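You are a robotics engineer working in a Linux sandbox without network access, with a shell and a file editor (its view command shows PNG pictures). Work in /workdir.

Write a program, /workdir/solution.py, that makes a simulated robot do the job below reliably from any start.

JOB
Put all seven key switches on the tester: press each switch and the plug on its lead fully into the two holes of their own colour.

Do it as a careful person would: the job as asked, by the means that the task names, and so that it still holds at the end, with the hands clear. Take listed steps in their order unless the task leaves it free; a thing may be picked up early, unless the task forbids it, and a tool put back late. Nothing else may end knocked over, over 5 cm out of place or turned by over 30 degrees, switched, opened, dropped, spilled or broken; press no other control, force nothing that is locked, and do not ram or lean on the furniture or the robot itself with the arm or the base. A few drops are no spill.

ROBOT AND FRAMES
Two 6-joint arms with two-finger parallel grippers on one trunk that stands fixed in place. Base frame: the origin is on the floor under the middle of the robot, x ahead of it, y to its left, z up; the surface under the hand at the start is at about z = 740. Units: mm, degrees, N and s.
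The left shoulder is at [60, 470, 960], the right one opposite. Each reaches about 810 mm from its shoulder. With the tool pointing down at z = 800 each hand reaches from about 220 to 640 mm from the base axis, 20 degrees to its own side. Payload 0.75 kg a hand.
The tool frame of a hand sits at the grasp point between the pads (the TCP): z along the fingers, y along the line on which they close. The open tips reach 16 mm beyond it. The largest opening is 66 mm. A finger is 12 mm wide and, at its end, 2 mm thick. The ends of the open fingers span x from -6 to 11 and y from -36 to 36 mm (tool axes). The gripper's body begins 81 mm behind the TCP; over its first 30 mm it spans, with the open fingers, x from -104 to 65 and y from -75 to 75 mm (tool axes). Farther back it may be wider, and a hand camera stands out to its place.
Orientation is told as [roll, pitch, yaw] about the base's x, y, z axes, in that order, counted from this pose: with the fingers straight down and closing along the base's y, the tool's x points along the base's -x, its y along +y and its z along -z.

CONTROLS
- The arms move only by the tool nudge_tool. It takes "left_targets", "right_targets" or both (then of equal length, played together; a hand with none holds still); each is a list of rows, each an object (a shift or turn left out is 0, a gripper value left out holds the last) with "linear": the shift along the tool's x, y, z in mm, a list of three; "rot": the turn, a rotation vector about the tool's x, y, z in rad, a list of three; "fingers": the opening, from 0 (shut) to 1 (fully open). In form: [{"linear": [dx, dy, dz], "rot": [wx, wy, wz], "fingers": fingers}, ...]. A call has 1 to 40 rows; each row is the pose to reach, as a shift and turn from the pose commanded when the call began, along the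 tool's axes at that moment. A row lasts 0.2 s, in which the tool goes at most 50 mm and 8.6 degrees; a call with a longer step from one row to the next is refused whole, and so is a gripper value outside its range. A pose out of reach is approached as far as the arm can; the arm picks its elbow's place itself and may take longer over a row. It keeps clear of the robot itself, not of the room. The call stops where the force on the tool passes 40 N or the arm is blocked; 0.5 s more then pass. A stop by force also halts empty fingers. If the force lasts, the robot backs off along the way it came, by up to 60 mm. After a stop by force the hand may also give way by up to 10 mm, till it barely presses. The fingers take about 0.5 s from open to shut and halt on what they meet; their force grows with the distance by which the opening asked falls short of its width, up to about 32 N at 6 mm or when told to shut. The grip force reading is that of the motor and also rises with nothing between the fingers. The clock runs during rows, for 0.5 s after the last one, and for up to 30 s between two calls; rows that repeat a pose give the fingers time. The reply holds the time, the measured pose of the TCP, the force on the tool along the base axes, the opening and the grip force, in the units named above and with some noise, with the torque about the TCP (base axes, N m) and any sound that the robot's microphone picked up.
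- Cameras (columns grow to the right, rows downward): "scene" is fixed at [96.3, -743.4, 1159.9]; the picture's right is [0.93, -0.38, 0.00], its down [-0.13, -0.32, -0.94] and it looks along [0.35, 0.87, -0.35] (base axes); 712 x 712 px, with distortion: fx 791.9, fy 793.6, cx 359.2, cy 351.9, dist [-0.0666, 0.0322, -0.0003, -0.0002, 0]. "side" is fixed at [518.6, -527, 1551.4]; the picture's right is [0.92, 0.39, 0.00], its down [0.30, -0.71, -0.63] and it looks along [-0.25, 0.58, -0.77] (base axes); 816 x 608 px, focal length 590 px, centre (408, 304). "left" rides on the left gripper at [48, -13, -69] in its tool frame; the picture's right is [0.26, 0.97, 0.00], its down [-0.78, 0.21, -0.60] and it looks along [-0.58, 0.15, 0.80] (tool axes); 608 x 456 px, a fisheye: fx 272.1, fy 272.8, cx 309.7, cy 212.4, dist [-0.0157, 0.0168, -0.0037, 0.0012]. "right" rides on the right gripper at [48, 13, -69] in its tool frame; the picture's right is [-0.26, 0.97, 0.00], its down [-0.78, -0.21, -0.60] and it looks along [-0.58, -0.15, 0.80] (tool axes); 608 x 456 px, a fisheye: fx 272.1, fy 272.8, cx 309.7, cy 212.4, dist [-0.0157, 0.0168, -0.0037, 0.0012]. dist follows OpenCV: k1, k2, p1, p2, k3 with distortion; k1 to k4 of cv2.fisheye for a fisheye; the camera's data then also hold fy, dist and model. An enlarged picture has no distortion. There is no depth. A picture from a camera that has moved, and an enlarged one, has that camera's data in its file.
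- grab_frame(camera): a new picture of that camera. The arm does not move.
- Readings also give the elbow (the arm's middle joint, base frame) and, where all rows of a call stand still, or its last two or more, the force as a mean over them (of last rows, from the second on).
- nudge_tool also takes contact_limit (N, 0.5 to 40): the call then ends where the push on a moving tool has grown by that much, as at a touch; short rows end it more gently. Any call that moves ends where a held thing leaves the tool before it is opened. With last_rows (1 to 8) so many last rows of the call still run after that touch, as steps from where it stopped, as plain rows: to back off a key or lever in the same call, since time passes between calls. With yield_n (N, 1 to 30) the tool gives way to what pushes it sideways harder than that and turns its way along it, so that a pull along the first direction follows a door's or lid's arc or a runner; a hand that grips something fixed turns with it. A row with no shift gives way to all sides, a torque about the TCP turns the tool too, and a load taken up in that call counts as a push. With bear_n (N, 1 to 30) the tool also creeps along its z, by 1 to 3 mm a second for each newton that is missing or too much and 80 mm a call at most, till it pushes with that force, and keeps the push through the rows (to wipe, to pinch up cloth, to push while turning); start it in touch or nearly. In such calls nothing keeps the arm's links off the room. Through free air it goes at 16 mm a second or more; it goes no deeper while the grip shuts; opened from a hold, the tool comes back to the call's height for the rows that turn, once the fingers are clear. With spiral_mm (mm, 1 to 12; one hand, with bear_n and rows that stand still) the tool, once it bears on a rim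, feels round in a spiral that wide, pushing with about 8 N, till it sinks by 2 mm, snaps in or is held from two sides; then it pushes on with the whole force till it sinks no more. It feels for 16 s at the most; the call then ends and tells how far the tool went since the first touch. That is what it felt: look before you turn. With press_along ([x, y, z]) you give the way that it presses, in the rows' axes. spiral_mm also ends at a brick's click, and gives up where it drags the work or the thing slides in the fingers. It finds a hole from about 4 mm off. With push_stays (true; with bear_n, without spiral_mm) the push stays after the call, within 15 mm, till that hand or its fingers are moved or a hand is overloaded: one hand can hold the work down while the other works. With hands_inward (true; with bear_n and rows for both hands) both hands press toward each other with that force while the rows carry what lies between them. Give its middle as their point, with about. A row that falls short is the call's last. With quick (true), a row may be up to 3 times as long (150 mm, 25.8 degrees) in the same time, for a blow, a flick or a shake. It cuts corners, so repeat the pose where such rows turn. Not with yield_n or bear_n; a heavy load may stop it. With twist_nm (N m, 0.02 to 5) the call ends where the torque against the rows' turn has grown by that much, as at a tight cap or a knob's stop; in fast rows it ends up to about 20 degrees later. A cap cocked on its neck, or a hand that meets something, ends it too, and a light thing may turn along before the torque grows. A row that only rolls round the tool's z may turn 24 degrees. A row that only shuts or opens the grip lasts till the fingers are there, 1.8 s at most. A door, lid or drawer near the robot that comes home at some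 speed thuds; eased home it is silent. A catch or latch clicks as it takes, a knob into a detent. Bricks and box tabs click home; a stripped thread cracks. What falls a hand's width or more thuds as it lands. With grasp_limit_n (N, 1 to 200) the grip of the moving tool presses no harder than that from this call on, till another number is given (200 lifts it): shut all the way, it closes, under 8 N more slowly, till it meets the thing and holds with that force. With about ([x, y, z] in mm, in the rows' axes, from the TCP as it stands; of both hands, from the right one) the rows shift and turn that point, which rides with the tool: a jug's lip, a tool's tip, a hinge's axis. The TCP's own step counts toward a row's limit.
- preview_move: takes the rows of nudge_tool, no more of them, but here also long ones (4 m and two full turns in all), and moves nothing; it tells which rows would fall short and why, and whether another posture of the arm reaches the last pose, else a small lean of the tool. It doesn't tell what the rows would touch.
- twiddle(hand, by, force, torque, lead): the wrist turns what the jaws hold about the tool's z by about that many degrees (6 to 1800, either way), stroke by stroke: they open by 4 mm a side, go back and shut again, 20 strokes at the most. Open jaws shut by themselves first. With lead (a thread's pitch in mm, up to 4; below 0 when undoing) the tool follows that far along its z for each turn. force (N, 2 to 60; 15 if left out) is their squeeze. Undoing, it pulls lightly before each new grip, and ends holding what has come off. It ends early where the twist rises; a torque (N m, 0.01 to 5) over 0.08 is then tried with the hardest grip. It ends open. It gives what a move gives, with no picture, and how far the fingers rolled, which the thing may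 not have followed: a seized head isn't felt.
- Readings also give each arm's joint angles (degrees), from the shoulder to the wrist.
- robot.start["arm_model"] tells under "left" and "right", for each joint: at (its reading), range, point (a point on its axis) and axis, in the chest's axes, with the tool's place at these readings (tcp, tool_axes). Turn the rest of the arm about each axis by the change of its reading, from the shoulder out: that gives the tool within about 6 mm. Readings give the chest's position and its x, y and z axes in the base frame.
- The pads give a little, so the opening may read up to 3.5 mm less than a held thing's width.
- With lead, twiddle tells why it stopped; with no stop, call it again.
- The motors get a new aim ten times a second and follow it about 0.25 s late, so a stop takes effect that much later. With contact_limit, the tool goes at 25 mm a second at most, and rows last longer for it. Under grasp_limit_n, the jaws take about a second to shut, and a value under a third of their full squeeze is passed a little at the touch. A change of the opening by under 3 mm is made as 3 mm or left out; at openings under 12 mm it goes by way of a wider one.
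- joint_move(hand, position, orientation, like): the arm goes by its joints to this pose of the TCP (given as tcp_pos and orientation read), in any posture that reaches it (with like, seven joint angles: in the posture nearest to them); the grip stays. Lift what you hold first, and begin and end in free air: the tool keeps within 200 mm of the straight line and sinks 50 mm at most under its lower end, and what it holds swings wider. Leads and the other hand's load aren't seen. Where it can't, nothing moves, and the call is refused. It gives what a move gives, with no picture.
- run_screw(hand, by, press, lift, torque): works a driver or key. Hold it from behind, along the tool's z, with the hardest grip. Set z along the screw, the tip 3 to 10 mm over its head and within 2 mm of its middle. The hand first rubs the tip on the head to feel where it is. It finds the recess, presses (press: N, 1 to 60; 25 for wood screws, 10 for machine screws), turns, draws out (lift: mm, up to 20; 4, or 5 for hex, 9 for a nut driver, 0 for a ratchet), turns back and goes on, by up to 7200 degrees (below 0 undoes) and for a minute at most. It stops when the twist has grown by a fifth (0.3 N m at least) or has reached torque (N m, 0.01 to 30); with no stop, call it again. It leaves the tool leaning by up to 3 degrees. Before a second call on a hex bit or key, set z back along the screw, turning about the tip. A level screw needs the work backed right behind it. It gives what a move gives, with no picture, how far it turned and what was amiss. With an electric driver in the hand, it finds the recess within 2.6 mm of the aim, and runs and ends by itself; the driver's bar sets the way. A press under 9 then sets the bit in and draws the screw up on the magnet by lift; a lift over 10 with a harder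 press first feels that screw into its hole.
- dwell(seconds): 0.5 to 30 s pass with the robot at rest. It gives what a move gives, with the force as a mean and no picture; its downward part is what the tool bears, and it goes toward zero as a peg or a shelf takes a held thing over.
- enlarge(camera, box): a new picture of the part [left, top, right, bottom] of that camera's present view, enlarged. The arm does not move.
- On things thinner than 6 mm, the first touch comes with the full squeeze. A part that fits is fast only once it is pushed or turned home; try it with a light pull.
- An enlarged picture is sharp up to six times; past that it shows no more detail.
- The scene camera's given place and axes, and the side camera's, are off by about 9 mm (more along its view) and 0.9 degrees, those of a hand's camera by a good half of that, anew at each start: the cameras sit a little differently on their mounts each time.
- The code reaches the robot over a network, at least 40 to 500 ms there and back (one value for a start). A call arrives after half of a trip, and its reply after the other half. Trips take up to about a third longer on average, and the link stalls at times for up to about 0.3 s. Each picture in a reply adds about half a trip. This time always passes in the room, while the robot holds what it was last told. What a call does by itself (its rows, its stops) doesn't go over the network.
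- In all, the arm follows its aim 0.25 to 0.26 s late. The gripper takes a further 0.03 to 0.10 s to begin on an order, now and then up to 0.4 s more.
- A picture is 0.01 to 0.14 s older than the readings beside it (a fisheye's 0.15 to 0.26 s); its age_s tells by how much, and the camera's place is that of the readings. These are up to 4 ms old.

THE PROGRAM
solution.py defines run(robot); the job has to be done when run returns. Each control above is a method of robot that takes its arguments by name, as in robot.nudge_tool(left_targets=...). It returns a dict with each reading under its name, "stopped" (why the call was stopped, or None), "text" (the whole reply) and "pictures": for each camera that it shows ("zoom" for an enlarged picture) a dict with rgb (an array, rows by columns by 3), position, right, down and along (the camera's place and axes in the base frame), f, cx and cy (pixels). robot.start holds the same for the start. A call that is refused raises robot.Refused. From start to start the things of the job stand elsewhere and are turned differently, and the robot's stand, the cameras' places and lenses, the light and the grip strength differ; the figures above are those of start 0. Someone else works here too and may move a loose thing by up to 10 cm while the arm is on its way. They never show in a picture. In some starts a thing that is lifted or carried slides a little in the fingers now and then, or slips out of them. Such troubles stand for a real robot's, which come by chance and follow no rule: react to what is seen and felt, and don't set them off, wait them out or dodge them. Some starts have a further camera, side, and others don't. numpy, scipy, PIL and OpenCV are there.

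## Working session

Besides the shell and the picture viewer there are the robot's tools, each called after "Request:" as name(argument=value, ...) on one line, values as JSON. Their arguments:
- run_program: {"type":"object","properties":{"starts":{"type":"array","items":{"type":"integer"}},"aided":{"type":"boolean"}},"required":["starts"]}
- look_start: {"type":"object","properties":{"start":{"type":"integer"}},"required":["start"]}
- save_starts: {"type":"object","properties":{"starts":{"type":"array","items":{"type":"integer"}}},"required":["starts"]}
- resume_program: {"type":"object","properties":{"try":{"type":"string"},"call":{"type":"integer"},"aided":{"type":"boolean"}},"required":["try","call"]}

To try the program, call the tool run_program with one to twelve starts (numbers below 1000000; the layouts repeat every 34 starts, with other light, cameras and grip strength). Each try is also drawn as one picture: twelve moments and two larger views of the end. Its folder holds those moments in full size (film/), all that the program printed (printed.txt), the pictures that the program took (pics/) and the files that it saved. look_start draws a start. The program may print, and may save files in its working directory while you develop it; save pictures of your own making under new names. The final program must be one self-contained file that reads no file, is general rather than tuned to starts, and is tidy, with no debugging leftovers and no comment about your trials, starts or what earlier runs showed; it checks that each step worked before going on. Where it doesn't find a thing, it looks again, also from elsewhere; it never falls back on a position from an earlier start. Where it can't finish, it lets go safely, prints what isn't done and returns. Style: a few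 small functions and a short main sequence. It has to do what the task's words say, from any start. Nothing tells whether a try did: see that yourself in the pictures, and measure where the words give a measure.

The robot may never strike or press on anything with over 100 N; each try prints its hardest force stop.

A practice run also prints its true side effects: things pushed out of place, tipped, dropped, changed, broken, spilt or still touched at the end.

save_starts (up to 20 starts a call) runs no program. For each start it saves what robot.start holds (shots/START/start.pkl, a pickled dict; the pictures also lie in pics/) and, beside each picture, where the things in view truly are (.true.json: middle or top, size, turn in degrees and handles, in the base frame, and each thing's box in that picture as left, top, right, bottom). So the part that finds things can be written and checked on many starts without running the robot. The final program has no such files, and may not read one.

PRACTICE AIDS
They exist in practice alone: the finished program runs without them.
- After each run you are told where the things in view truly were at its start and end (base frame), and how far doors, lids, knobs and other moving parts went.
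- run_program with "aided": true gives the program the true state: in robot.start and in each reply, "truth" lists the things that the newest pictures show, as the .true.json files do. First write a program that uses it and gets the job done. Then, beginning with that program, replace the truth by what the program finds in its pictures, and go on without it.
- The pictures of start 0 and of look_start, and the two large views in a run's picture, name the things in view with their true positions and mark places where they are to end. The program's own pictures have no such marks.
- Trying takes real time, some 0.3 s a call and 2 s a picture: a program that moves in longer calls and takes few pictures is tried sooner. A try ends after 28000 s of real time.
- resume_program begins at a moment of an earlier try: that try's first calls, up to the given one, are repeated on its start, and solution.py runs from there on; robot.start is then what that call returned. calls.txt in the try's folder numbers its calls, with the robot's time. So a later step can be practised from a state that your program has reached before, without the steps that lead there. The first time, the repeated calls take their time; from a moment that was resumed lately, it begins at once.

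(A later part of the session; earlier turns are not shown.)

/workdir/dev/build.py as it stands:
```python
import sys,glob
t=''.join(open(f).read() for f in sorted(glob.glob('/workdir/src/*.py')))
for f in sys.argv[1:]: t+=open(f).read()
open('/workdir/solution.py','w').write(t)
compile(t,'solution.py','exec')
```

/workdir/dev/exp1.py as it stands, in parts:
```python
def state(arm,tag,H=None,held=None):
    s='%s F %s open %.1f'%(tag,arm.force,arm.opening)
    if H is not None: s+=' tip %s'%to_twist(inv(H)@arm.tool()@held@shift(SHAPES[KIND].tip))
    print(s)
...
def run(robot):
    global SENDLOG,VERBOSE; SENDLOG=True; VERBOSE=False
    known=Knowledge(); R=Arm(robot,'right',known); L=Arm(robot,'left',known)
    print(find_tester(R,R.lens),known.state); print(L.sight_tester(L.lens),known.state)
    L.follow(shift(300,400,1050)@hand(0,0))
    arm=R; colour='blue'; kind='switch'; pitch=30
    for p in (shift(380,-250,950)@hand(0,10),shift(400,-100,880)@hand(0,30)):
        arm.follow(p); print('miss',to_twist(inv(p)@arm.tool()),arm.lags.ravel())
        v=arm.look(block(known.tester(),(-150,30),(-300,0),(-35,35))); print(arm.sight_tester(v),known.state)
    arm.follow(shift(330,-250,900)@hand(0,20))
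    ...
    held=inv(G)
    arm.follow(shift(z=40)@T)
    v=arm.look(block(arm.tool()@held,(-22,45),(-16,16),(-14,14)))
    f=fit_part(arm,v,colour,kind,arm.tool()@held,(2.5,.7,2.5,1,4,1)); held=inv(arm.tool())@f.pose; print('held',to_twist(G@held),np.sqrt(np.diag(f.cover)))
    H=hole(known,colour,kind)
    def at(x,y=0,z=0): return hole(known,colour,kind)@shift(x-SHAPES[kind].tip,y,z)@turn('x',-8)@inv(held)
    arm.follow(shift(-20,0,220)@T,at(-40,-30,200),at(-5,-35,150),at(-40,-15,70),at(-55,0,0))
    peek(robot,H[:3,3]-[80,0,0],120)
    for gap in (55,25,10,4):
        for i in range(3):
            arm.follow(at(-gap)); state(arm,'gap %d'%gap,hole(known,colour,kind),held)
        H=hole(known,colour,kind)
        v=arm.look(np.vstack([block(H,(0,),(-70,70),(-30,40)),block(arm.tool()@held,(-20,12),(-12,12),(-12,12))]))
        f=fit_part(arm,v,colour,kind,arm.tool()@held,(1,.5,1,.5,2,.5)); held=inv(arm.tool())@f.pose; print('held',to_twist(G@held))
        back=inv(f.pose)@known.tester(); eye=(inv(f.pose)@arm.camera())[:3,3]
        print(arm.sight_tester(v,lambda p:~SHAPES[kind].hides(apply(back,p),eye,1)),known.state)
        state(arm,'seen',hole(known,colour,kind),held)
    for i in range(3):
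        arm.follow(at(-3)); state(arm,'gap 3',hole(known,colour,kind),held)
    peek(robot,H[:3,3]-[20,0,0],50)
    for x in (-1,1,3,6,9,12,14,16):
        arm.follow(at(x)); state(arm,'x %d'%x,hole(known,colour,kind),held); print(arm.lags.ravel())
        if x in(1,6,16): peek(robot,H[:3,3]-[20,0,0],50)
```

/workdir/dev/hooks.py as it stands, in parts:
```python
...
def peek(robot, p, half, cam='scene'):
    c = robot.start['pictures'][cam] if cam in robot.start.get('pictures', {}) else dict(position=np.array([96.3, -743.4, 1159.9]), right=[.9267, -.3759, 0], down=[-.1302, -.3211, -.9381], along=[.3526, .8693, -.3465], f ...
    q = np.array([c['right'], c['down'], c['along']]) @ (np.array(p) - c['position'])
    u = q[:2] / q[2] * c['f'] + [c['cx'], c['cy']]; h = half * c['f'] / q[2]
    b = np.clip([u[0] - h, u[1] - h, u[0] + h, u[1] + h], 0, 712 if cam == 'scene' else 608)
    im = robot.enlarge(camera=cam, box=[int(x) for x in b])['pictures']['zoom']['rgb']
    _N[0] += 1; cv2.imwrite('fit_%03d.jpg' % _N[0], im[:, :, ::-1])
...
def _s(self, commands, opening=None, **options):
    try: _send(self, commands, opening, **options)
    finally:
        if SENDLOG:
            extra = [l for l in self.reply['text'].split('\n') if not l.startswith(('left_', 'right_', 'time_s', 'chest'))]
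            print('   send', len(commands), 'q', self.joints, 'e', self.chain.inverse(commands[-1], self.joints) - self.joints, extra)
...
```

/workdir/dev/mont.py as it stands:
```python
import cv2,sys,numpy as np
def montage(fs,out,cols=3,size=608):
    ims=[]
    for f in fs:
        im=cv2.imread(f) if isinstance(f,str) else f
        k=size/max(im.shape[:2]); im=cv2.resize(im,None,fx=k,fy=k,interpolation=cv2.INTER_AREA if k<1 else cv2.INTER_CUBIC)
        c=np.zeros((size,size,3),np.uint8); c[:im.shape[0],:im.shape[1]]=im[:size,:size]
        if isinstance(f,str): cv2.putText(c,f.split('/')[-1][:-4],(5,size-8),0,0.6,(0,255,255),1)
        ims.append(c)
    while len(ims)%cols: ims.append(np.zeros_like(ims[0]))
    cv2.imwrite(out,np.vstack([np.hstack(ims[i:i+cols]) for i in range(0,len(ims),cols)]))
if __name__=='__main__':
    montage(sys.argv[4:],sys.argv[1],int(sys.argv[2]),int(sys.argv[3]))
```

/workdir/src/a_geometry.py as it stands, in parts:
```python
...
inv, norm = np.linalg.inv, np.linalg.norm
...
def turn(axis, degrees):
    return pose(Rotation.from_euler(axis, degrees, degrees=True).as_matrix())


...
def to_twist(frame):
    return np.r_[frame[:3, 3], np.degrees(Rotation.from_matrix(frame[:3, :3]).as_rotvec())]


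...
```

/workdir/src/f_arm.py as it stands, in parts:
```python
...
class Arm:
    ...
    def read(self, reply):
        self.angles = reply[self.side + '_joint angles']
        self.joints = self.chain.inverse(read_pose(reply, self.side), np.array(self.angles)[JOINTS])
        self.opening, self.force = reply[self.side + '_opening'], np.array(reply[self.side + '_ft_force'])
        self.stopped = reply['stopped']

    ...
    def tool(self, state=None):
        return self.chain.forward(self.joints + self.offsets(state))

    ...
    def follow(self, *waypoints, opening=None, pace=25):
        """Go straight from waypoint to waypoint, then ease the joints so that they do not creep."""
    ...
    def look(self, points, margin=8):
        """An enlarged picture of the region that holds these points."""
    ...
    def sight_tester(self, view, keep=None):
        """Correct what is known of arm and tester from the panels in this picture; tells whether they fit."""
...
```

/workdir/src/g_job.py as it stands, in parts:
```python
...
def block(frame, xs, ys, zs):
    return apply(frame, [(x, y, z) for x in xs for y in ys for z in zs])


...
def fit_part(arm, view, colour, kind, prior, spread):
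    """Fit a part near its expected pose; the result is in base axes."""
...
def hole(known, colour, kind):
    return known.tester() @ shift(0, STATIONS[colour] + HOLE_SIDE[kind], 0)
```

```bash
cd /workdir; grep -v -e '^True' -e '^held' -e '^\[' runs/012_start0/printed.txt | cut -c1-230 | head -70
```

```text
   send 11 q [ 17.1  -21.88 112.66  -2.46  88.17  14.95] e [-0.12 -0.24 -0.37  0.2   0.06 -0.4 ] ["left joints allow a turn about the tool's z of: [190.0, -160.0]"]
   send 10 q [ 38.25   3.28 106.59  -7.41  61.88  39.84] e [-0.11 -1.11 -0.23  0.07 -0.05 -0.07] ["right joints allow a turn about the tool's z of: [130.0, -210.0]"]
miss [-0.93  0.39 -3.12 -0.18 -0.47 -0.05] [-0.24 -2.4  -0.7  -0.21 -0.31 -0.18  0.16 -0.4   0.1   0.1   0.25  0.15]
   send 10 q [ 57.47  24.83  94.87 -35.02  47.99  76.58] e [-0.05 -1.18 -0.2  -0.14 -0.03  0.04] ["right joints allow a turn about the tool's z of: [90.0, -250.0]"]
miss [-1.39  0.9  -1.96 -0.27 -0.12  0.12] [-0.24 -2.4  -0.65 -0.25 -0.31 -0.18  0.15 -0.29  0.1   0.1   0.25  0.18]
   send 10 q [ 48.21  -1.9  126.33 -22.18  43.43  61.1 ] e [-0.24 -0.92 -0.13 -0.1  -0.22 -0.41] ["right joints allow a turn about the tool's z of: [110.0, -230.0]"]
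   send 8 q [ 43.3   15.46 127.09 -56.2   22.14  87.15] e [ 0.01 -1.06 -0.17 -0.71 -0.02  0.34] ["right joints allow a turn about the tool's z of: [90.0, -260.0]"]
miss [-0.95  0.17 -0.83 -0.15  0.03  0.31]
part [ 393.5  -246.55  748.09    0.07   -0.37    4.17] [0.14 0.04 0.19 0.24 0.34 0.16]
   send 5 q [ 43.43  22.14 128.24 -75.71  18.93 107.6 ] e [-0.07 -1.   -0.38 -0.01  0.14  0.13] ["right joints allow a turn about the tool's z of: [70.0, -280.0]"]
miss [ 0.09  0.41 -0.88 -0.24 -0.02 -0.31]
part [ 393.13 -246.53  747.95    0.09   -0.28    4.17] [0.14 0.04 0.12 0.21 0.29 0.15]
   send 4 q [ 43.46  25.52 127.96 -84.3   18.45 117.25] e [-0.06 -0.98 -0.31 -0.67  0.1   0.35] ["right joints allow a turn about the tool's z of: [60.0, -290.0]"]
miss [ 0.05  0.17 -0.73 -0.08  0.11  0.21]
   send 4 q [ 43.42  26.31 127.7  -86.29  18.4  118.85] e [-0.02 -0.98 -0.13 -0.84  0.13  0.98] ["right joints allow a turn about the tool's z of: [50.0, -290.0]"]
miss [-1.12  0.73 -0.5  -0.13  0.   -0.22] [-0.7  1.2 -1.8]
   send 4 q [ 43.45  26.39 127.87 -86.85  18.48 119.49] e [-0.05 -1.03 -0.27 -0.41  0.07  0.47] ["right joints allow a turn about the tool's z of: [50.0, -290.0]"]
miss [-0.05 -0.03 -0.2  -0.03  0.   -0.22] [-1.  -0.8  0.5]
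   send 4 q [ 43.43  26.38 127.81 -86.32  18.47 119.02] e [-0.03 -1.02 -0.21 -0.94  0.09  0.94] ["right joints allow a turn about the tool's z of: [50.0, -290.0]"]
grip F [-1.6 -1.1  0.3] open 18.8
   send 5 q [ 43.45  19.03 127.98 -66.85  20.29  98.46] e [-0.04 -1.   -0.1  -0.49 -0.03  0.5 ] ["right joints allow a turn about the tool's z of: [70.0, -270.0]"]
   send 31 q [ 61.42  59.73  51.32 -33.76  62.69  67.46] e [-0.03 -1.71 -0.23 -0.18  0.05 -0.02] ["right joints allow a turn about the tool's z of: [100.0, -240.0]"]
   send 4 q [ 61.41  59.71  51.81 -33.81  62.44  67.33] e [-0.01 -1.81 -0.72 -0.07  0.31  0.02] ["right joints allow a turn about the tool's z of: [100.0, -240.0]"]
gap 55 F [ 4.3 10.1 -1.6] open 18.8 tip [-56.02  -3.45  -8.98  -8.75   0.27   0.02]
   send 4 q [ 61.47  59.61  51.41 -33.68  62.66  67.09] e [-0.05 -1.84 -0.31 -0.12  0.09  0.2 ] ["right joints allow a turn about the tool's z of: [100.0, -240.0]"]
gap 55 F [ 3.6  7.5 -1.5] open 18.8 tip [-55.76  -1.64  -5.94  -8.56   0.18   0.11]
   send 4 q [ 61.47  59.58  51.08 -33.48  62.99  67.33] e [-0.06 -1.94 -0.   -0.28 -0.23 -0.05] ["right joints allow a turn about the tool's z of: [100.0, -240.0]"]
gap 55 F [ 4.1  8.7 -1.9] open 18.8 tip [-55.73  -1.39  -4.27  -8.3    0.24  -0.34]
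seen F [ 4.1  8.7 -1.9] open 18.8 tip [-55.02  -1.24  -4.63  -8.4    0.02  -0.29]
   send 5 q [ 58.96  64.56  41.01 -31.49  66.12  61.58] e [-0.03 -1.79 -0.57 -0.48 -0.02  0.17] ["right joints allow a turn about the tool's z of: [110.0, -230.0]"]
gap 25 F [ 2.6  3.3 -0.8] open 18.8 tip [-26.9   -1.97  -5.48  -8.37   0.53  -0.06]
   send 4 q [ 58.98  64.52  40.58 -31.93  65.97  61.61] e [-0.05 -1.81 -0.24 -0.09  0.13  0.14] ["right joints allow a turn about the tool's z of: [110.0, -230.0]"]
gap 25 F [ 1.7  2.4 -0.7] open 18.8 tip [-24.53  -0.06  -1.44  -8.12  -0.15   0.09]
   send 4 q [ 58.97  64.62  40.35 -31.48  66.41  61.26] e [-0.04 -1.96 -0.   -0.48 -0.31  0.47] ["right joints allow a turn about the tool's z of: [110.0, -230.0]"]
gap 25 F [ 3.4  4.3 -2. ] open 18.8 tip [-25.84  -0.41  -2.36  -8.26   0.33   0.07]
seen F [ 3.4  4.3 -2. ] open 18.8 tip [-25.49  -0.3   -2.57  -8.29   0.18  -0.03]
   send 4 q [ 57.61  68.34  32.82 -30.46  68.91  57.89] e [ 0.11 -2.13  0.21 -0.39 -0.29  0.51] ["right joints allow a turn about the tool's z of: [110.0, -230.0]"]
gap 10 F [-1.5 -2.1 -1.2] open 18.8 tip [-9.09 -1.35 -2.31 -8.21  0.17 -0.02]
   send 4 q [ 57.76  68.28  33.12 -30.72  68.72  58.35] e [-0.   -2.17  0.01 -0.15 -0.12  0.11] ["right joints allow a turn about the tool's z of: [110.0, -230.0]"]
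gap 10 F [ 6.1  9.3 -1. ] open 18.8 tip [-9.92 -0.86 -2.78 -8.19 -0.02 -0.14]
   send 4 q [ 57.74  68.16  32.89 -30.31  68.91  58.07] e [ 0.02 -2.14  0.27 -0.51 -0.31  0.34] ["right joints allow a turn about the tool's z of: [110.0, -230.0]"]
gap 10 F [ 5.9  9.6 -1.4] open 18.8 tip [-10.28   0.05  -1.03  -7.95   0.2   -0.08]
seen F [ 5.9  9.6 -1.4] open 18.8 tip [-10.05   0.28  -1.4   -8.03   0.07  -0.25]
   send 4 q [ 57.17  69.58  28.88 -30.01  70.59  56.49] e [ 0.09 -1.86  0.64 -0.24 -0.65  0.27] ["right joints allow a turn about the tool's z of: [110.0, -230.0]"]
gap 4 F [-5.3 -8.7 -0.2] open 18.8 tip [-2.02 -0.34  5.98 -7.8  -0.31 -0.36]
   send 4 q [ 57.25  69.68  30.31 -30.13  69.78  56.73] e [ 0.02 -1.93 -0.68 -0.1   0.17  0.03] ["right joints allow a turn about the tool's z of: [110.0, -230.0]"]
gap 4 F [ 5.2  7.9 -1.1] open 18.8 tip [-4.75 -1.87 -3.3  -8.37  0.11 -0.03]
   send 4 q [ 57.26  69.87  28.89 -29.92  70.77  56.36] e [ 0.01 -2.12  0.62 -0.25 -0.69  0.4 ] ["right joints allow a turn about the tool's z of: [110.0, -230.0]"]
gap 4 F [-3.5 -4.1 -0.4] open 18.8 tip [-3.92 -0.7   2.15 -8.19  0.04 -0.23]
seen F [-3.5 -4.1 -0.4] open 18.8 tip [-3.91 -0.31  1.69 -8.28  0.05 -0.16]
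   send 4 q [ 57.15  69.59  29.93 -29.78  69.86  56.56] e [ 0.   -1.96 -0.86 -0.29  0.29  0.01] ["right joints allow a turn about the tool's z of: [110.0, -230.0]"]
gap 3 F [-3.8 -6.9 -2.2] open 18.8 tip [-4.51 -1.29 -1.94 -8.14  0.26 -0.1 ]
   send 4 q [ 57.15  69.73  29.98 -29.86  69.85  56.39] e [-0.   -2.1  -0.97 -0.22  0.43  0.1 ] ["right joints allow a turn about the tool's z of: [110.0, -230.0]"]
gap 3 F [ 7.7 11.  -2.1] open 18.8 tip [-4.68 -1.83 -3.68 -8.41  0.31  0.06]
   send 4 q [ 57.14  69.48  29.66 -29.71  69.96  56.19] e [ 0.   -1.85 -0.77 -0.36  0.39  0.27] ["right joints allow a turn about the tool's z of: [110.0, -230.0]"]
gap 3 F [ 6.6 10.2 -1.3] open 18.8 tip [-3.91 -0.22  0.82 -8.04  0.15  0.14]
   send 4 q [ 56.91  69.89  27.59 -29.48  71.03  55.63] e [ 0.08 -2.24 -0.24 -0.46 -0.09  0.33] ["right joints allow a turn about the tool's z of: [120.0, -230.0]"]
x -1 F [ 5.6 11.5 -1.3] open 18.8 tip [-0.29  0.12  7.68 -7.66 -0.09 -0.17]
   send 4 q [ 57.    69.85  26.21 -29.15  71.71  55.24] e [-0.13 -2.27 -0.3  -0.68 -0.3   0.24] ["right joints allow a turn about the tool's z of: [120.0, -230.0]"]
x 1 F [ 0.   4.  -1.4] open 18.8 tip [ 0.33  3.48 15.62 -7.03 -0.33 -0.13]
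   send 4 q [ 57.26  69.71  23.85 -28.75  72.85  54.8 ] e [-0.59 -2.21  0.63 -1.03 -0.91  0.17] ["right joints allow a turn about the tool's z of: [120.0, -230.0]"]
x 3 F [-3.8  2.   0.3] open 18.8 tip [ 0.67  9.9  30.4  -5.84 -0.92 -0.11]
   send 5 q [ 56.26  69.54  21.65 -29.29  73.5   53.79] e [ 0.06 -2.09  0.88 -0.41 -0.75  0.42] ["right joints allow a turn about the tool's z of: [120.0, -230.0]"]
x 6 F [-4.8 -6.7 -0.6] open 18.8 tip [13.69  4.49 47.16 -5.28 -2.36 -0.61]
   send 5 q [ 56.17  69.67  20.3  -29.06  73.81  53.13] e [-0.03 -2.2   0.25 -0.42 -0.34  0.39] ["right joints allow a turn about the tool's z of: [120.0, -220.0]"]
x 9 F [-1.5 -3.6 -1.1] open 18.8 tip [15.72  6.58 53.7  -4.73 -2.73 -0.32]
   send 6 q [ 55.88  69.31  21.04 -29.41  73.4   53.62] e [ 0.05 -1.84  0.15 -0.01 -0.26 -0.17] ["right joints allow a turn about the tool's z of: [120.0, -230.0]"]
x 12 F [ 4.6  4.9 -0.2] open 18.8 tip [18.72  3.19 54.3  -4.72 -3.   -0.83]
   send 6 q [ 55.9   69.53  21.81 -29.41  73.25  53.52] e [-0.08 -2.06  0.14  0.12 -0.35 -0.19] ["right joints allow a turn about the tool's z of: [120.0, -220.0]"]
x 14 F [-2.5 -4.6 -0.6] open 18.8 tip [16.99  1.6  46.74 -5.44 -2.47 -0.62]
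```

```bash
cd /workdir; python3 - <<'E'
s=open('dev/exp1.py').read()
s=s.replace("turn('x',-8)","turn('x',15)")
a=s.index("    peek(robot,H[:3,3]-[20,0,0],50)\n    for x in")
s=s[:a]+'''    peek(robot,H[:3,3]-[20,0,0],50)
    axis=(inv(arm.command)@hole(known,colour,kind))[:3,0]
    rep=robot.nudge_tool(right_targets=[{}]*5,bear_n=18,spiral_mm=5,press_along=axis.tolist()); arm.read(rep); print(rep['text'])
    state(arm,'pressed',hole(known,colour,kind),held)
    peek(robot,H[:3,3]-[20,0,0],50)
    rep=robot.dwell(seconds=1); arm.read(rep); state(arm,'dwell',hole(known,colour,kind),held)
    rep=robot.nudge_tool(right_targets=[{'fingers':30/66}]*5); arm.read(rep); state(arm,'open',hole(known,colour,kind),held)
    peek(robot,H[:3,3]-[20,0,0],50)
    rep=robot.nudge_tool(right_targets=[{'linear':[0,0,-20*i]} for i in range(1,5)]); arm.read(rep); state(arm,'up',hole(known,colour,kind),held)
    peek(robot,H[:3,3]-[20,0,0],50)
    peek(robot,H[:3,3]-[20,0,0],130)
    arm.command=None
    arm.follow(arm.tool())
    v=arm.look(block(H,(-40,60),(-120,120),(-30,40))); print(arm.sight_tester(v),known.state)
'''
open('dev/exp1.py','w').write(s)
s=open('dev/hooks.py').read()
s=s.replace("'time_s', 'chest'))","'time_s', 'chest')) and 'allow a turn' not in l")
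open('dev/hooks.py','w').write(s)
E
python3 dev/build.py dev/hooks.py dev/exp1.py
```

```text
(no output)
```

Request:
run_program(starts=[0])

```text
start 0: the program ran to its end; ended at 95 s after 53 calls; force stops 0; side effects: none; picture: runs/013_start0/film.png
truly, at the start (base frame, mm): red switch lead middle [353.0, -39.0, 744.0]; red key switch middle [421.0, -19.0, 750.0], turned -96.0 degrees; red test plug middle [418.0, -71.0, 746.0], turned -96.0 degrees; white switch lead middle [335.0, 385.0, 744.0]; white key switch middle [391.0, 430.0, 750.0], turned -74.0 degrees; white test plug middle [408.0, 380.0, 746.0], turned -74.0 degrees; green switch lead middle [315.0, -120.0, 744.0]; green key switch middle [386.0, -125.0, 750.0], turned -117.0 degrees; green test plug middle [364.0, -173.0, 746.0], turned -117.0 degrees; orange switch lead middle [326.0, 244.0, 744.0]; orange key switch middle [368.0, 302.0, 750.0], turned -58.0 degrees; orange test plug middle [397.0, 259.0, 746.0], turned -58.0 degrees; blue switch lead middle [339.0, -277.0, 744.0]; blue key switch middle [403.0, -245.0, 750.0], turned -86.0 degrees; blue test plug middle [409.0, -297.0, 746.0], turned -86.0 degrees; yellow switch lead middle [377.0, 64.0, 744.0]
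truly, at the end (base frame, mm): red switch lead middle [352.0, -38.0, 744.0]; red key switch middle [419.0, -19.0, 750.0], turned -98.0 degrees; red test plug middle [418.0, -71.0, 746.0], turned -96.0 degrees; white switch lead middle [335.0, 385.0, 744.0]; white key switch middle [391.0, 430.0, 750.0], turned -74.0 degrees; white test plug middle [408.0, 380.0, 746.0], turned -74.0 degrees; green switch lead middle [315.0, -120.0, 744.0]; green key switch middle [386.0, -125.0, 750.0], turned -117.0 degrees; green test plug middle [364.0, -173.0, 746.0], turned -117.0 degrees; orange switch lead middle [326.0, 244.0, 744.0]; orange key switch middle [368.0, 302.0, 750.0], turned -58.0 degrees; orange test plug middle [397.0, 259.0, 746.0], turned -58.0 degrees; blue switch lead middle [399.0, -35.0, 768.0]; blue key switch middle [472.0, 12.0, 752.0], turned -70.0 degrees; blue test plug middle [378.0, -31.0, 747.0], turned -65.0 degrees; yellow switch lead middle [377.0, 64.0, 744.0]
9 -24.28  33.23  67.81] e [ 0.01 -1.53 -0.43  0.41  0.2  -0.57] []
gap 4 F [ 3.6  5.9 -0.8] open 18.8 tip [-2.61 -0.3   0.89 15.18 -0.4  -0.1 ]
   send 4 q [ 52.64  52.96  64.73 -23.3   33.8   66.9 ] e [ 0.03 -1.58 -0.3  -0.44 -0.37  0.22] []
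gap 4 F [-3.6 -5.3 -0.1] open 18.8 tip [-4.33 -0.64 -0.75 14.91  0.24 -0.08]
held [ 0.79 -0.07  0.74 -0.4  -0.31 -0.24]
True [526.74  79.75   3.99  -0.74   0.02   0.28   2.16  -0.49   1.29  -0.51   0.45  -0.1    0.5   -0.47   1.04]
seen F [-3.6 -5.3 -0.1] open 18.8 tip [-4.07 -0.36 -1.11 14.79  0.18 -0.02]
   send 4 q [ 52.62  52.9   64.51 -23.63  33.55  67.21] e [-0.02 -1.43 -0.34  0.08 -0.12 -0.3 ] []
gap 3 F [ 2.8  4.9 -0.2] open 18.8 tip [-2.23  0.37  2.03 15.18 -0.25 -0.06]
   send 4 q [ 52.63  53.24  64.4  -23.72  33.89  67.25] e [-0.03 -1.77 -0.22  0.28 -0.44 -0.33] []
gap 3 F [ 0.8 -0.6 -0.2] open 18.8 tip [-2.9  -1.13 -1.78 14.69  0.   -0.19]
   send 4 q [ 52.54  53.22  64.59 -23.33  33.22  66.8 ] e [ 0.06 -1.8  -0.41 -0.03  0.19  0.04] []
gap 3 F [ 2.   2.7 -2.1] open 18.8 tip [-2.71  0.15 -1.9  15.12 -0.01  0.15]
time_s: 84.6
left_tcp_pos: [299.0, 405.4, 1057.0]
left_orientation: [1.9, -1.4, -2.4]
left_ft_force: [0.3, 0.3, -0.1]
left_mean force: [-0.15, 0.01, 0.05]
left_moment: [0.01, 0.0, 0.0]
left_opening: 66.0
left_gripper_force: 0.1
left_joint angles: [16.8, -21.7, 0.0, 112.5, -2.1, 88.4, 14.4]
left_elbow: [6.9, 486.0, 1260.9]
right_tcp_pos: [489.8, 13.9, 792.0]
right_orientation: [16.0, -26.4, 0.4]
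right_ft_force: [-24.1, -5.5, -4.6]
right_mean force: [-15.55, -3.27, -0.67]
right_moment: [0.03, 0.21, 0.12]
right_opening: 18.8
right_gripper_force: 32.4
right_joint angles: [51.1, 53.8, 0.0, 60.9, -15.1, 36.9, 56.7]
right_elbow: [233.9, -254.0, 1088.9]
right joints allow a turn about the tool's z of: [120.0, -230.0]
the right tool went since the first touch: [1.5, -3.4, -0.6]
chest position: [-0.2, 0.0, 960.0]
chest axes: [[1.0, 0.0, 0.0003], [0.0, 1.0, 0.0], [-0.0003, 0.0, 1.0]]
pressed F [-24.1  -5.5  -4.6] open 18.8 tip [ 1.5   1.88  2.96 14.72  3.18  2.18]
dwell F [-25.1  -5.   -3.1] open 18.8 tip [ 1.61  1.95  2.97 14.81  3.17  2.12]
open F [-7.8 -4.4 -1.2] open 29.8 tip [ 30.7  -23.39  10.44  14.49   1.13   0.17]
up F [ 6.5  8.1 -2.9] open 29.8 tip [ -0.76 -43.11  75.17  14.7    0.58  -0.11]
   send 4 q [ 49.13  40.13  73.41 -17.72  37.01  58.82] e [-0.   -1.76 -0.08 -0.43 -0.32  0.09] []
True [526.55  79.55   4.02  -0.7    0.03   0.27   2.17  -0.49   1.37  -0.45   0.36  -0.04   0.66  -0.29   1.02]
```

```bash
cd /workdir; grep -v -e '^True' -e '^held' -e '^\[' -e '^left' runs/013_start0/printed.txt | cut -c1-330 | sed -n '20,56p';  python3 dev/mont.py tmp/a.png 3 600 runs/013_start0/fit_01[4-9].jpg
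```

```text
grip F [ 0.3  2.1 -0.2] open 18.8
   send 5 q [ 43.42  18.9  128.1  -66.57  20.17  98.33] e [ 0.02 -0.91 -0.26 -0.57  0.08  0.45] []
   send 31 q [ 57.06  47.46  76.95 -32.79  29.85  79.78] e [ 0.03 -1.37 -0.37  0.24  0.04 -0.16] []
   send 4 q [ 57.1   47.43  76.91 -32.92  29.96  80.16] e [ 0.01 -1.44 -0.35  0.48 -0.07 -0.64] []
gap 55 F [2.3 1.6 0.1] open 18.8 tip [-54.5   -2.2   -3.47  14.65  -0.09  -0.33]
   send 4 q [ 57.22  47.41  76.64 -32.39  30.04  79.66] e [-0.1  -1.5  -0.09  0.08 -0.14 -0.27] []
gap 55 F [ 1.   1.9 -1.3] open 18.8 tip [-55.24   0.14  -2.11  14.83   0.01  -0.15]
   send 4 q [ 57.16  47.36  76.99 -32.61  29.81  79.81] e [-0.05 -1.54 -0.38  0.35  0.04 -0.5 ] []
gap 55 F [ 3.3  5.3 -1.7] open 18.8 tip [-55.55  -1.12  -3.31  14.75   0.03  -0.1 ]
seen F [ 3.3  5.3 -1.7] open 18.8 tip [-55.06  -0.42  -3.86  14.58  -0.09  -0.03]
   send 5 q [ 54.49  50.55  70.34 -26.9   32.15  71.78] e [-0.06 -1.58 -0.48 -0.08 -0.36 -0.01] []
gap 25 F [-2.3 -2.9 -1.2] open 18.8 tip [-27.03  -2.24  -4.79  14.37   0.46  -0.11]
   send 4 q [ 54.44  50.54  70.04 -26.89  31.99  71.85] e [-0.01 -1.63 -0.23 -0.11 -0.28 -0.05] []
gap 25 F [-0.6 -2.4 -1.3] open 18.8 tip [-25.27  -0.84  -2.4   14.78   0.2   -0.13]
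   send 4 q [ 54.44  50.52  70.13 -27.16  31.74  71.96] e [-0.01 -1.67 -0.29  0.13 -0.07 -0.15] []
gap 25 F [ 1.5  0.7 -1. ] open 18.8 tip [-24.92  -0.46  -2.06  14.84   0.01   0.04]
seen F [ 1.5  0.7 -1. ] open 18.8 tip [-24.7    0.15  -2.35  14.62  -0.04   0.19]
   send 4 q [ 53.1   52.23  66.33 -24.09  33.19  67.96] e [ 0.04 -1.6  -0.28 -0.4  -0.29  0.34] []
gap 10 F [-0.6 -1.5 -1.2] open 18.8 tip [-10.43  -0.75  -1.61  14.83   0.29   0.01]
   send 4 q [ 53.17  52.22  66.25 -24.04  33.04  67.85] e [-0.02 -1.61 -0.19 -0.55 -0.18  0.56] []
gap 10 F [-1.5 -2.4 -0.3] open 18.8 tip [-10.61   0.83  -0.72  15.     0.2    0.23]
   send 4 q [ 53.17  52.16  66.32 -24.59  33.12  68.79] e [-0.02 -1.58 -0.26 -0.11 -0.26 -0.26] []
gap 10 F [ 0.4 -0.8 -0.8] open 18.8 tip [-9.94 -0.39 -0.15 15.07  0.02 -0.31]
seen F [ 0.4 -0.8 -0.8] open 18.8 tip [-9.64  0.12 -0.28 15.03  0.02 -0.16]
   send 4 q [ 52.78  52.99  64.84 -23.5   33.62  67.01] e [-0.1  -1.61 -0.36 -0.33 -0.18  0.2 ] []
gap 4 F [-1.6 -0.7 -1.2] open 18.8 tip [-5.35  0.48 -1.28 14.9   0.17  0.13]
   send 4 q [ 52.65  52.9   64.89 -24.28  33.23  67.81] e [ 0.01 -1.53 -0.43  0.41  0.2  -0.57] []
gap 4 F [ 3.6  5.9 -0.8] open 18.8 tip [-2.61 -0.3   0.89 15.18 -0.4  -0.1 ]
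   send 4 q [ 52.64  52.96  64.73 -23.3   33.8   66.9 ] e [ 0.03 -1.58 -0.3  -0.44 -0.37  0.22] []
gap 4 F [-3.6 -5.3 -0.1] open 18.8 tip [-4.33 -0.64 -0.75 14.91  0.24 -0.08]
seen F [-3.6 -5.3 -0.1] open 18.8 tip [-4.07 -0.36 -1.11 14.79  0.18 -0.02]
   send 4 q [ 52.62  52.9   64.51 -23.63  33.55  67.21] e [-0.02 -1.43 -0.34  0.08 -0.12 -0.3 ] []
gap 3 F [ 2.8  4.9 -0.2] open 18.8 tip [-2.23  0.37  2.03 15.18 -0.25 -0.06]
   send 4 q [ 52.63  53.24  64.4  -23.72  33.89  67.25] e [-0.03 -1.77 -0.22  0.28 -0.44 -0.33] []
gap 3 F [ 0.8 -0.6 -0.2] open 18.8 tip [-2.9  -1.13 -1.78 14.69  0.   -0.19]
   send 4 q [ 52.54  53.22  64.59 -23.33  33.22  66.8 ] e [ 0.06 -1.8  -0.41 -0.03  0.19  0.04] []
gap 3 F [ 2.   2.7 -2.1] open 18.8 tip [-2.71  0.15 -1.9  15.12 -0.01  0.15]
```

View /workdir/tmp/a.png

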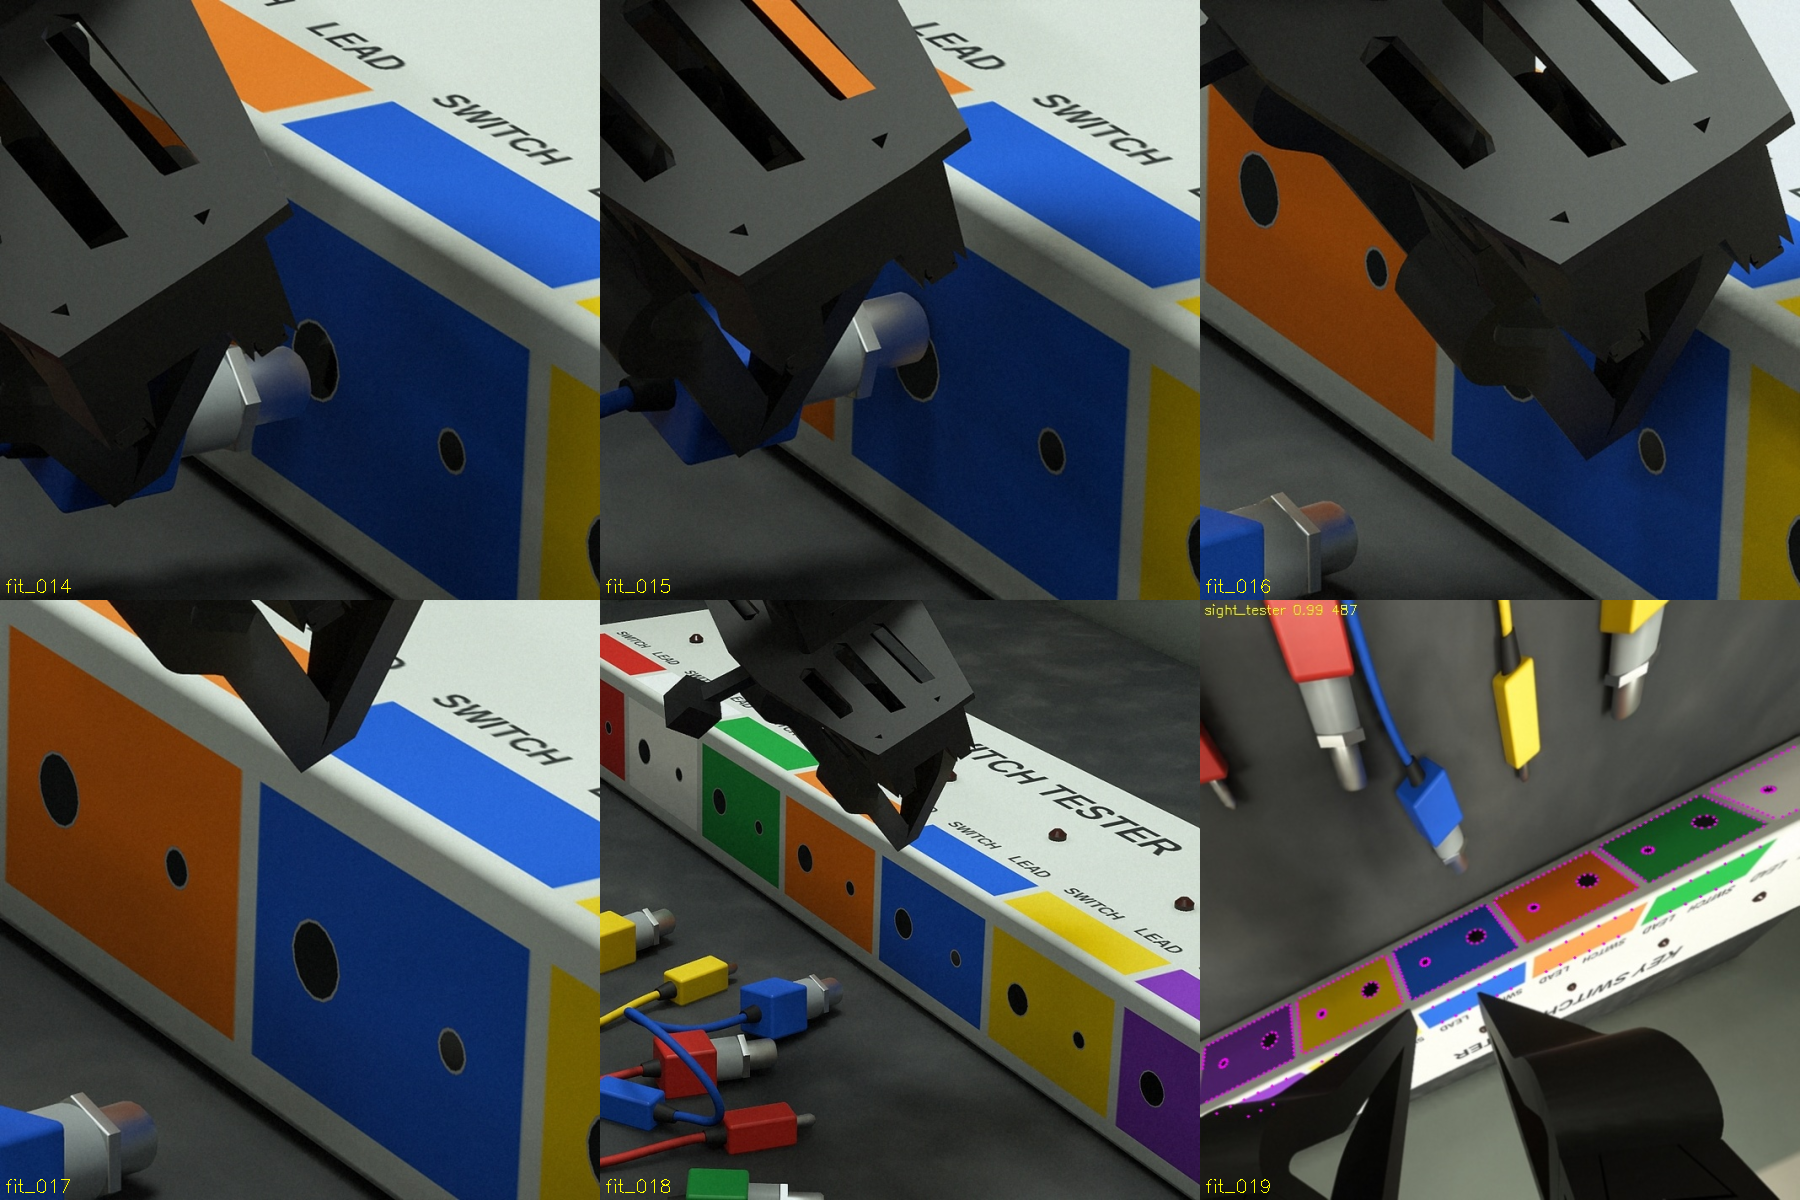

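```bash
cd /workdir; python3 - <<'E'
s=open('dev/exp1.py').read()
a=s.index("    for i in range(3):\n        arm.follow(at(-3))")
s=s[:a]
s=s.replace("SENDLOG=True","SENDLOG=False").replace("(55,25,10,4)","(55,20,8)")
open('dev/exp_head.py','w').write(s)
open('dev/exp2.py','w').write('''    _pk.dump((known,held,{k:v for k,v in arm.__dict__.items() if k not in('robot',)}),open('/workdir/tmp/state.pkl','wb')) if 0 else None
    rng=np.random.default_rng(1); lags=arm.lags.copy(); n=0
    for i in range(24):
        y,z=rng.uniform(-1.5,1.5,2)
        arm.lags=lags.copy(); arm.follow(at(-12,y,z))
        arm.lags=lags.copy(); arm.follow(at(-3,y,z)); state(arm,'  before',hole(known,colour,kind),held)
        arm.lags=lags.copy(); arm.follow(at(5,y,z),pace=2); state(arm,'poke %.1f %.1f'%(y,z),hole(known,colour,kind),held)
        if (inv(hole(known,colour,kind))@arm.tool()@held)[0,3]+38>2.5 and n<3: peek(robot,H[:3,3]-[20,0,0],50); n+=1
    arm.lags=lags.copy(); arm.follow(at(-12,0,0))
    v=arm.look(np.vstack([block(H,(0,),(-70,70),(-30,40)),block(arm.tool()@held,(-20,12),(-12,12),(-12,12))]))
    f=fit_part(arm,v,colour,kind,arm.tool()@held,(2,.5,2,.5,4,.5)); held=inv(arm.tool())@f.pose; print('held',to_twist(G@held))
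''')
E
python3 dev/build.py dev/hooks.py dev/exp_head.py dev/exp2.py
```

```text
(no output)
```

Request:
run_program(starts=[0])

```text
start 0: the program ran to its end; ended at 195 s after 108 calls; force stops 0; side effects: ks blue lead a is still touched; picture: runs/014_start0/film.png
truly, at the start (base frame, mm): red switch lead middle [353.0, -39.0, 744.0]; red key switch middle [421.0, -19.0, 750.0], turned -96.0 degrees; red test plug middle [418.0, -71.0, 746.0], turned -96.0 degrees; white switch lead middle [335.0, 385.0, 744.0]; white key switch middle [391.0, 430.0, 750.0], turned -74.0 degrees; white test plug middle [408.0, 380.0, 746.0], turned -74.0 degrees; green switch lead middle [315.0, -120.0, 744.0]; green key switch middle [386.0, -125.0, 750.0], turned -117.0 degrees; green test plug middle [364.0, -173.0, 746.0], turned -117.0 degrees; orange switch lead middle [326.0, 244.0, 744.0]; orange key switch middle [368.0, 302.0, 750.0], turned -58.0 degrees; orange test plug middle [397.0, 259.0, 746.0], turned -58.0 degrees; blue switch lead middle [339.0, -277.0, 744.0]; blue key switch middle [403.0, -245.0, 750.0], turned -86.0 degrees; blue test plug middle [409.0, -297.0, 746.0], turned -86.0 degrees; yellow switch lead middle [377.0, 64.0, 744.0]
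truly, at the end (base frame, mm): red switch lead middle [353.0, -39.0, 744.0]; red key switch middle [421.0, -19.0, 750.0], turned -96.0 degrees; red test plug middle [418.0, -71.0, 746.0], turned -96.0 degrees; white switch lead middle [335.0, 385.0, 744.0]; white key switch middle [391.0, 430.0, 750.0], turned -74.0 degrees; white test plug middle [408.0, 380.0, 746.0], turned -74.0 degrees; green switch lead middle [315.0, -120.0, 744.0]; green key switch middle [386.0, -125.0, 750.0], turned -117.0 degrees; green test plug middle [364.0, -173.0, 746.0], turned -117.0 degrees; orange switch lead middle [326.0, 244.0, 744.0]; orange key switch middle [368.0, 302.0, 750.0], turned -58.0 degrees; orange test plug middle [397.0, 259.0, 746.0], turned -58.0 degrees; blue switch lead middle [419.0, -1.0, 765.0]; blue key switch middle [487.0, 15.0, 771.0], turned -86.0 degrees; blue test plug middle [472.0, 20.0, 749.0], turned -48.0 degrees; yellow switch lead middle [377.0, 64.0, 744.0]
ore F [-3.  -4.2 -0.3] open 18.8 tip [-3.64 -1.5  -3.07 14.85  0.26 -0.08]
poke -0.9 -0.7 F [-0.1  0.8 -0.7] open 18.8 tip [ 0.45  1.71 -4.15 14.7   0.5   0.11]
  before F [ 0.8 -0.4 -1.5] open 18.8 tip [-2.16  0.26 -1.61 14.74 -0.03 -0.08]
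poke 0.8 -0.7 F [-5.6 -4.5 -0.2] open 18.8 tip [ 0.41  3.17 -3.55 14.72  0.79 -0.02]
  before F [-3.4 -4.5 -1. ] open 18.8 tip [-4.24  0.32 -1.45 14.77  0.4   0.16]
poke -0.0 1.4 F [-2.7 -0.8 -1.6] open 18.8 tip [ 0.64  2.22 -2.54 14.73  0.8   0.08]
  before F [-0.7 -0.3 -0.4] open 18.8 tip [-2.2   0.89  0.61 14.92 -0.05 -0.1 ]
poke 1.4 0.7 F [-6.5 -6.3  0.7] open 18.8 tip [ 0.5   4.18 -2.58 14.81  0.7   0.13]
  before F [-3.8 -4.8 -1.3] open 18.8 tip [-3.57 -0.27 -2.75 14.77  0.38 -0.04]
poke 0.1 -0.7 F [-2.6  0.1 -0.4] open 18.8 tip [ 0.55  2.35 -4.45 14.72  0.79 -0.02]
  before F [-1.4 -2.1 -1.4] open 18.8 tip [-3.03 -1.27 -1.15 14.77  0.37 -0.14]
poke -1.0 1.4 F [2.  5.5 0. ] open 18.8 tip [ 0.7   1.31 -2.49 14.63  0.69 -0.05]
  before F [-0.6 -0.7  0.1] open 18.8 tip [-3.24 -0.22 -1.68 14.85  0.26 -0.08]
poke 0.0 -1.2 F [-8.1 -9.1 -0.1] open 18.8 tip [ 0.59  2.58 -3.82 14.71  0.61  0.2 ]
  before F [ 3.2  3.9 -1.1] open 18.8 tip [-3.34 -0.77 -0.65 14.83  0.05 -0.15]
poke 0.4 0.8 F [-5.4 -5.8 -1.1] open 18.8 tip [ 0.55  2.2  -2.45 14.73  0.78 -0.12]
  before F [-1.5 -1.4 -0.5] open 18.8 tip [-4.64  1.28  0.24 14.95  0.28  0.16]
poke 0.3 1.3 F [-3.2 -3.4 -1.2] open 18.8 tip [ 0.38  2.65 -1.66 14.81  0.71  0.23]
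  before F [-4.8 -6.1  0.2] open 18.8 tip [-3.15 -1.88  0.53 14.85  0.25 -0.18]
poke -1.4 0.1 F [-3.7 -3.9  0.1] open 18.8 tip [ 0.78  0.93 -3.61 14.71  0.59  0.  ]
  before F [-3.7 -4.7 -0.6] open 18.8 tip [-4.38 -0.5  -3.44 14.86  0.35 -0.19]
poke -0.1 -1.3 F [-3.8 -1.8 -0.6] open 18.8 tip [ 0.54  1.82 -4.27 14.81  0.67 -0.07]
  before F [1.5 1.6 0.2] open 18.8 tip [-2.44  0.37  2.77 15.02  0.05 -0.07]
poke 0.4 1.1 F [-3.3 -1.1  0.4] open 18.8 tip [ 0.64  2.96 -0.95 14.99  0.65 -0.08]
  before F [ 1.5  1.4 -0.4] open 18.8 tip [-3.9   1.57 -1.26 14.84  0.09  0.14]
poke 0.3 -0.7 F [-2.1  1.2 -0.3] open 18.8 tip [ 0.51  3.06 -3.57 14.81  0.7   0.13]
  before F [-6.  -6.6 -0.5] open 18.8 tip [-3.18  0.57  0.45 14.86  0.34 -0.29]
poke 1.0 0.0 F [1.7 4.7 0.3] open 18.8 tip [ 0.39  3.78 -3.49 14.81  0.66 -0.16]
  before F [-2.2 -3.5  0.3] open 18.8 tip [-3.1  -0.07  0.98 14.84  0.15 -0.16]
poke 0.0 0.8 F [ 1.5  5.1 -0.7] open 18.8 tip [ 0.35  3.15 -2.81 14.8   0.58 -0.05]
held [-0.6  -0.09 -1.57 -0.16 -2.33 -0.29]
```

```bash
cd /workdir; grep -e poke -e before -e held runs/014_start0/printed.txt | cut -c1-130 | head -28
```

```text
held [-0.9   0.02 -0.13 -0.03 -0.04  0.02] [0.15 0.06 0.08 0.24 0.24 0.2 ]
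held [-0.65 -0.06 -0.88 -0.08 -4.35 -0.14]
held [-0.65 -0.07 -0.88 -0.16 -4.6  -0.22]
held [-0.65 -0.07 -0.9  -0.19 -4.62 -0.23]
  before F [-1.7 -3.8 -0.7] open 18.8 tip [-3.46 -1.82 -1.3  14.67  0.28 -0.07]
poke 0.0 1.4 F [-9.7 -9.7  3.8] open 18.8 tip [ 0.97 -0.31 -2.32 14.65  0.85 -0.37]
  before F [-2.2 -4.2 -0.3] open 18.8 tip [-3.45 -1.55 -0.69 14.67  0.29  0.03]
poke -1.1 1.3 F [-2.1  0.2 -0.6] open 18.8 tip [ 0.7  -0.08 -2.71 14.62  0.62  0.16]
  before F [-2.4 -3.  -0.5] open 18.8 tip [-3.52 -1.32 -2.52 14.76  0.19  0.09]
poke -0.6 -0.2 F [-2.  -1.4 -0.8] open 18.8 tip [ 0.71  0.17 -4.83 14.53  0.62  0.11]
  before F [-2.2 -3.3 -0.4] open 18.8 tip [-3.55 -0.25 -2.54 14.66  0.2   0.05]
poke 1.0 -0.3 F [-2.  -0.5 -1.1] open 18.8 tip [ 0.66  2.22 -5.03 14.62  0.62  0.16]
  before F [-5.6 -6.4 -0.5] open 18.8 tip [-2.96 -0.74 -1.31 14.84  0.16 -0.07]
poke 0.1 -1.4 F [-5.2 -2.   0.2] open 18.8 tip [ 0.66  2.13 -5.12 14.71  0.59  0.  ]
  before F [-1.4 -1.1  0.1] open 18.8 tip [-2.85  0.91 -0.87 14.75  0.11  0.2 ]
poke 0.8 0.1 F [ 2.3  4.7 -0.6] open 18.8 tip [ 0.62  2.97 -3.92 14.71  0.62  0.2 ]
  before F [-3.7 -5.3 -1.1] open 18.8 tip [-3.76 -1.58 -2.03 14.86  0.36 -0.1 ]
poke -0.5 0.9 F [-3.8 -1.  -0.6] open 18.8 tip [ 0.63  0.44 -3.57 14.72  0.69 -0.01]
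  before F [ 0.6  2.7 -2. ] open 18.8 tip [-4.56 -0.4  -3.3  14.84  0.19  0.13]
poke -0.6 -0.1 F [-3.7 -2.  -0.3] open 18.8 tip [ 0.67  0.92 -3.82 14.62  0.62  0.16]
  before F [-3.7 -4.4 -0.6] open 18.8 tip [-3.18 -0.99 -1.7  14.94  0.16 -0.03]
poke -1.1 -0.3 F [-3.  -2.2 -2. ] open 18.8 tip [ 0.68  0.9  -3.93 14.79  0.51  0.25]
  before F [-3.  -4.2 -0.3] open 18.8 tip [-3.64 -1.5  -3.07 14.85  0.26 -0.08]
poke -0.9 -0.7 F [-0.1  0.8 -0.7] open 18.8 tip [ 0.45  1.71 -4.15 14.7   0.5   0.11]
  before F [ 0.8 -0.4 -1.5] open 18.8 tip [-2.16  0.26 -1.61 14.74 -0.03 -0.08]
poke 0.8 -0.7 F [-5.6 -4.5 -0.2] open 18.8 tip [ 0.41  3.17 -3.55 14.72  0.79 -0.02]
  before F [-3.4 -4.5 -1. ] open 18.8 tip [-4.24  0.32 -1.45 14.77  0.4   0.16]
poke -0.0 1.4 F [-2.7 -0.8 -1.6] open 18.8 tip [ 0.64  2.22 -2.54 14.73  0.8   0.08]
```

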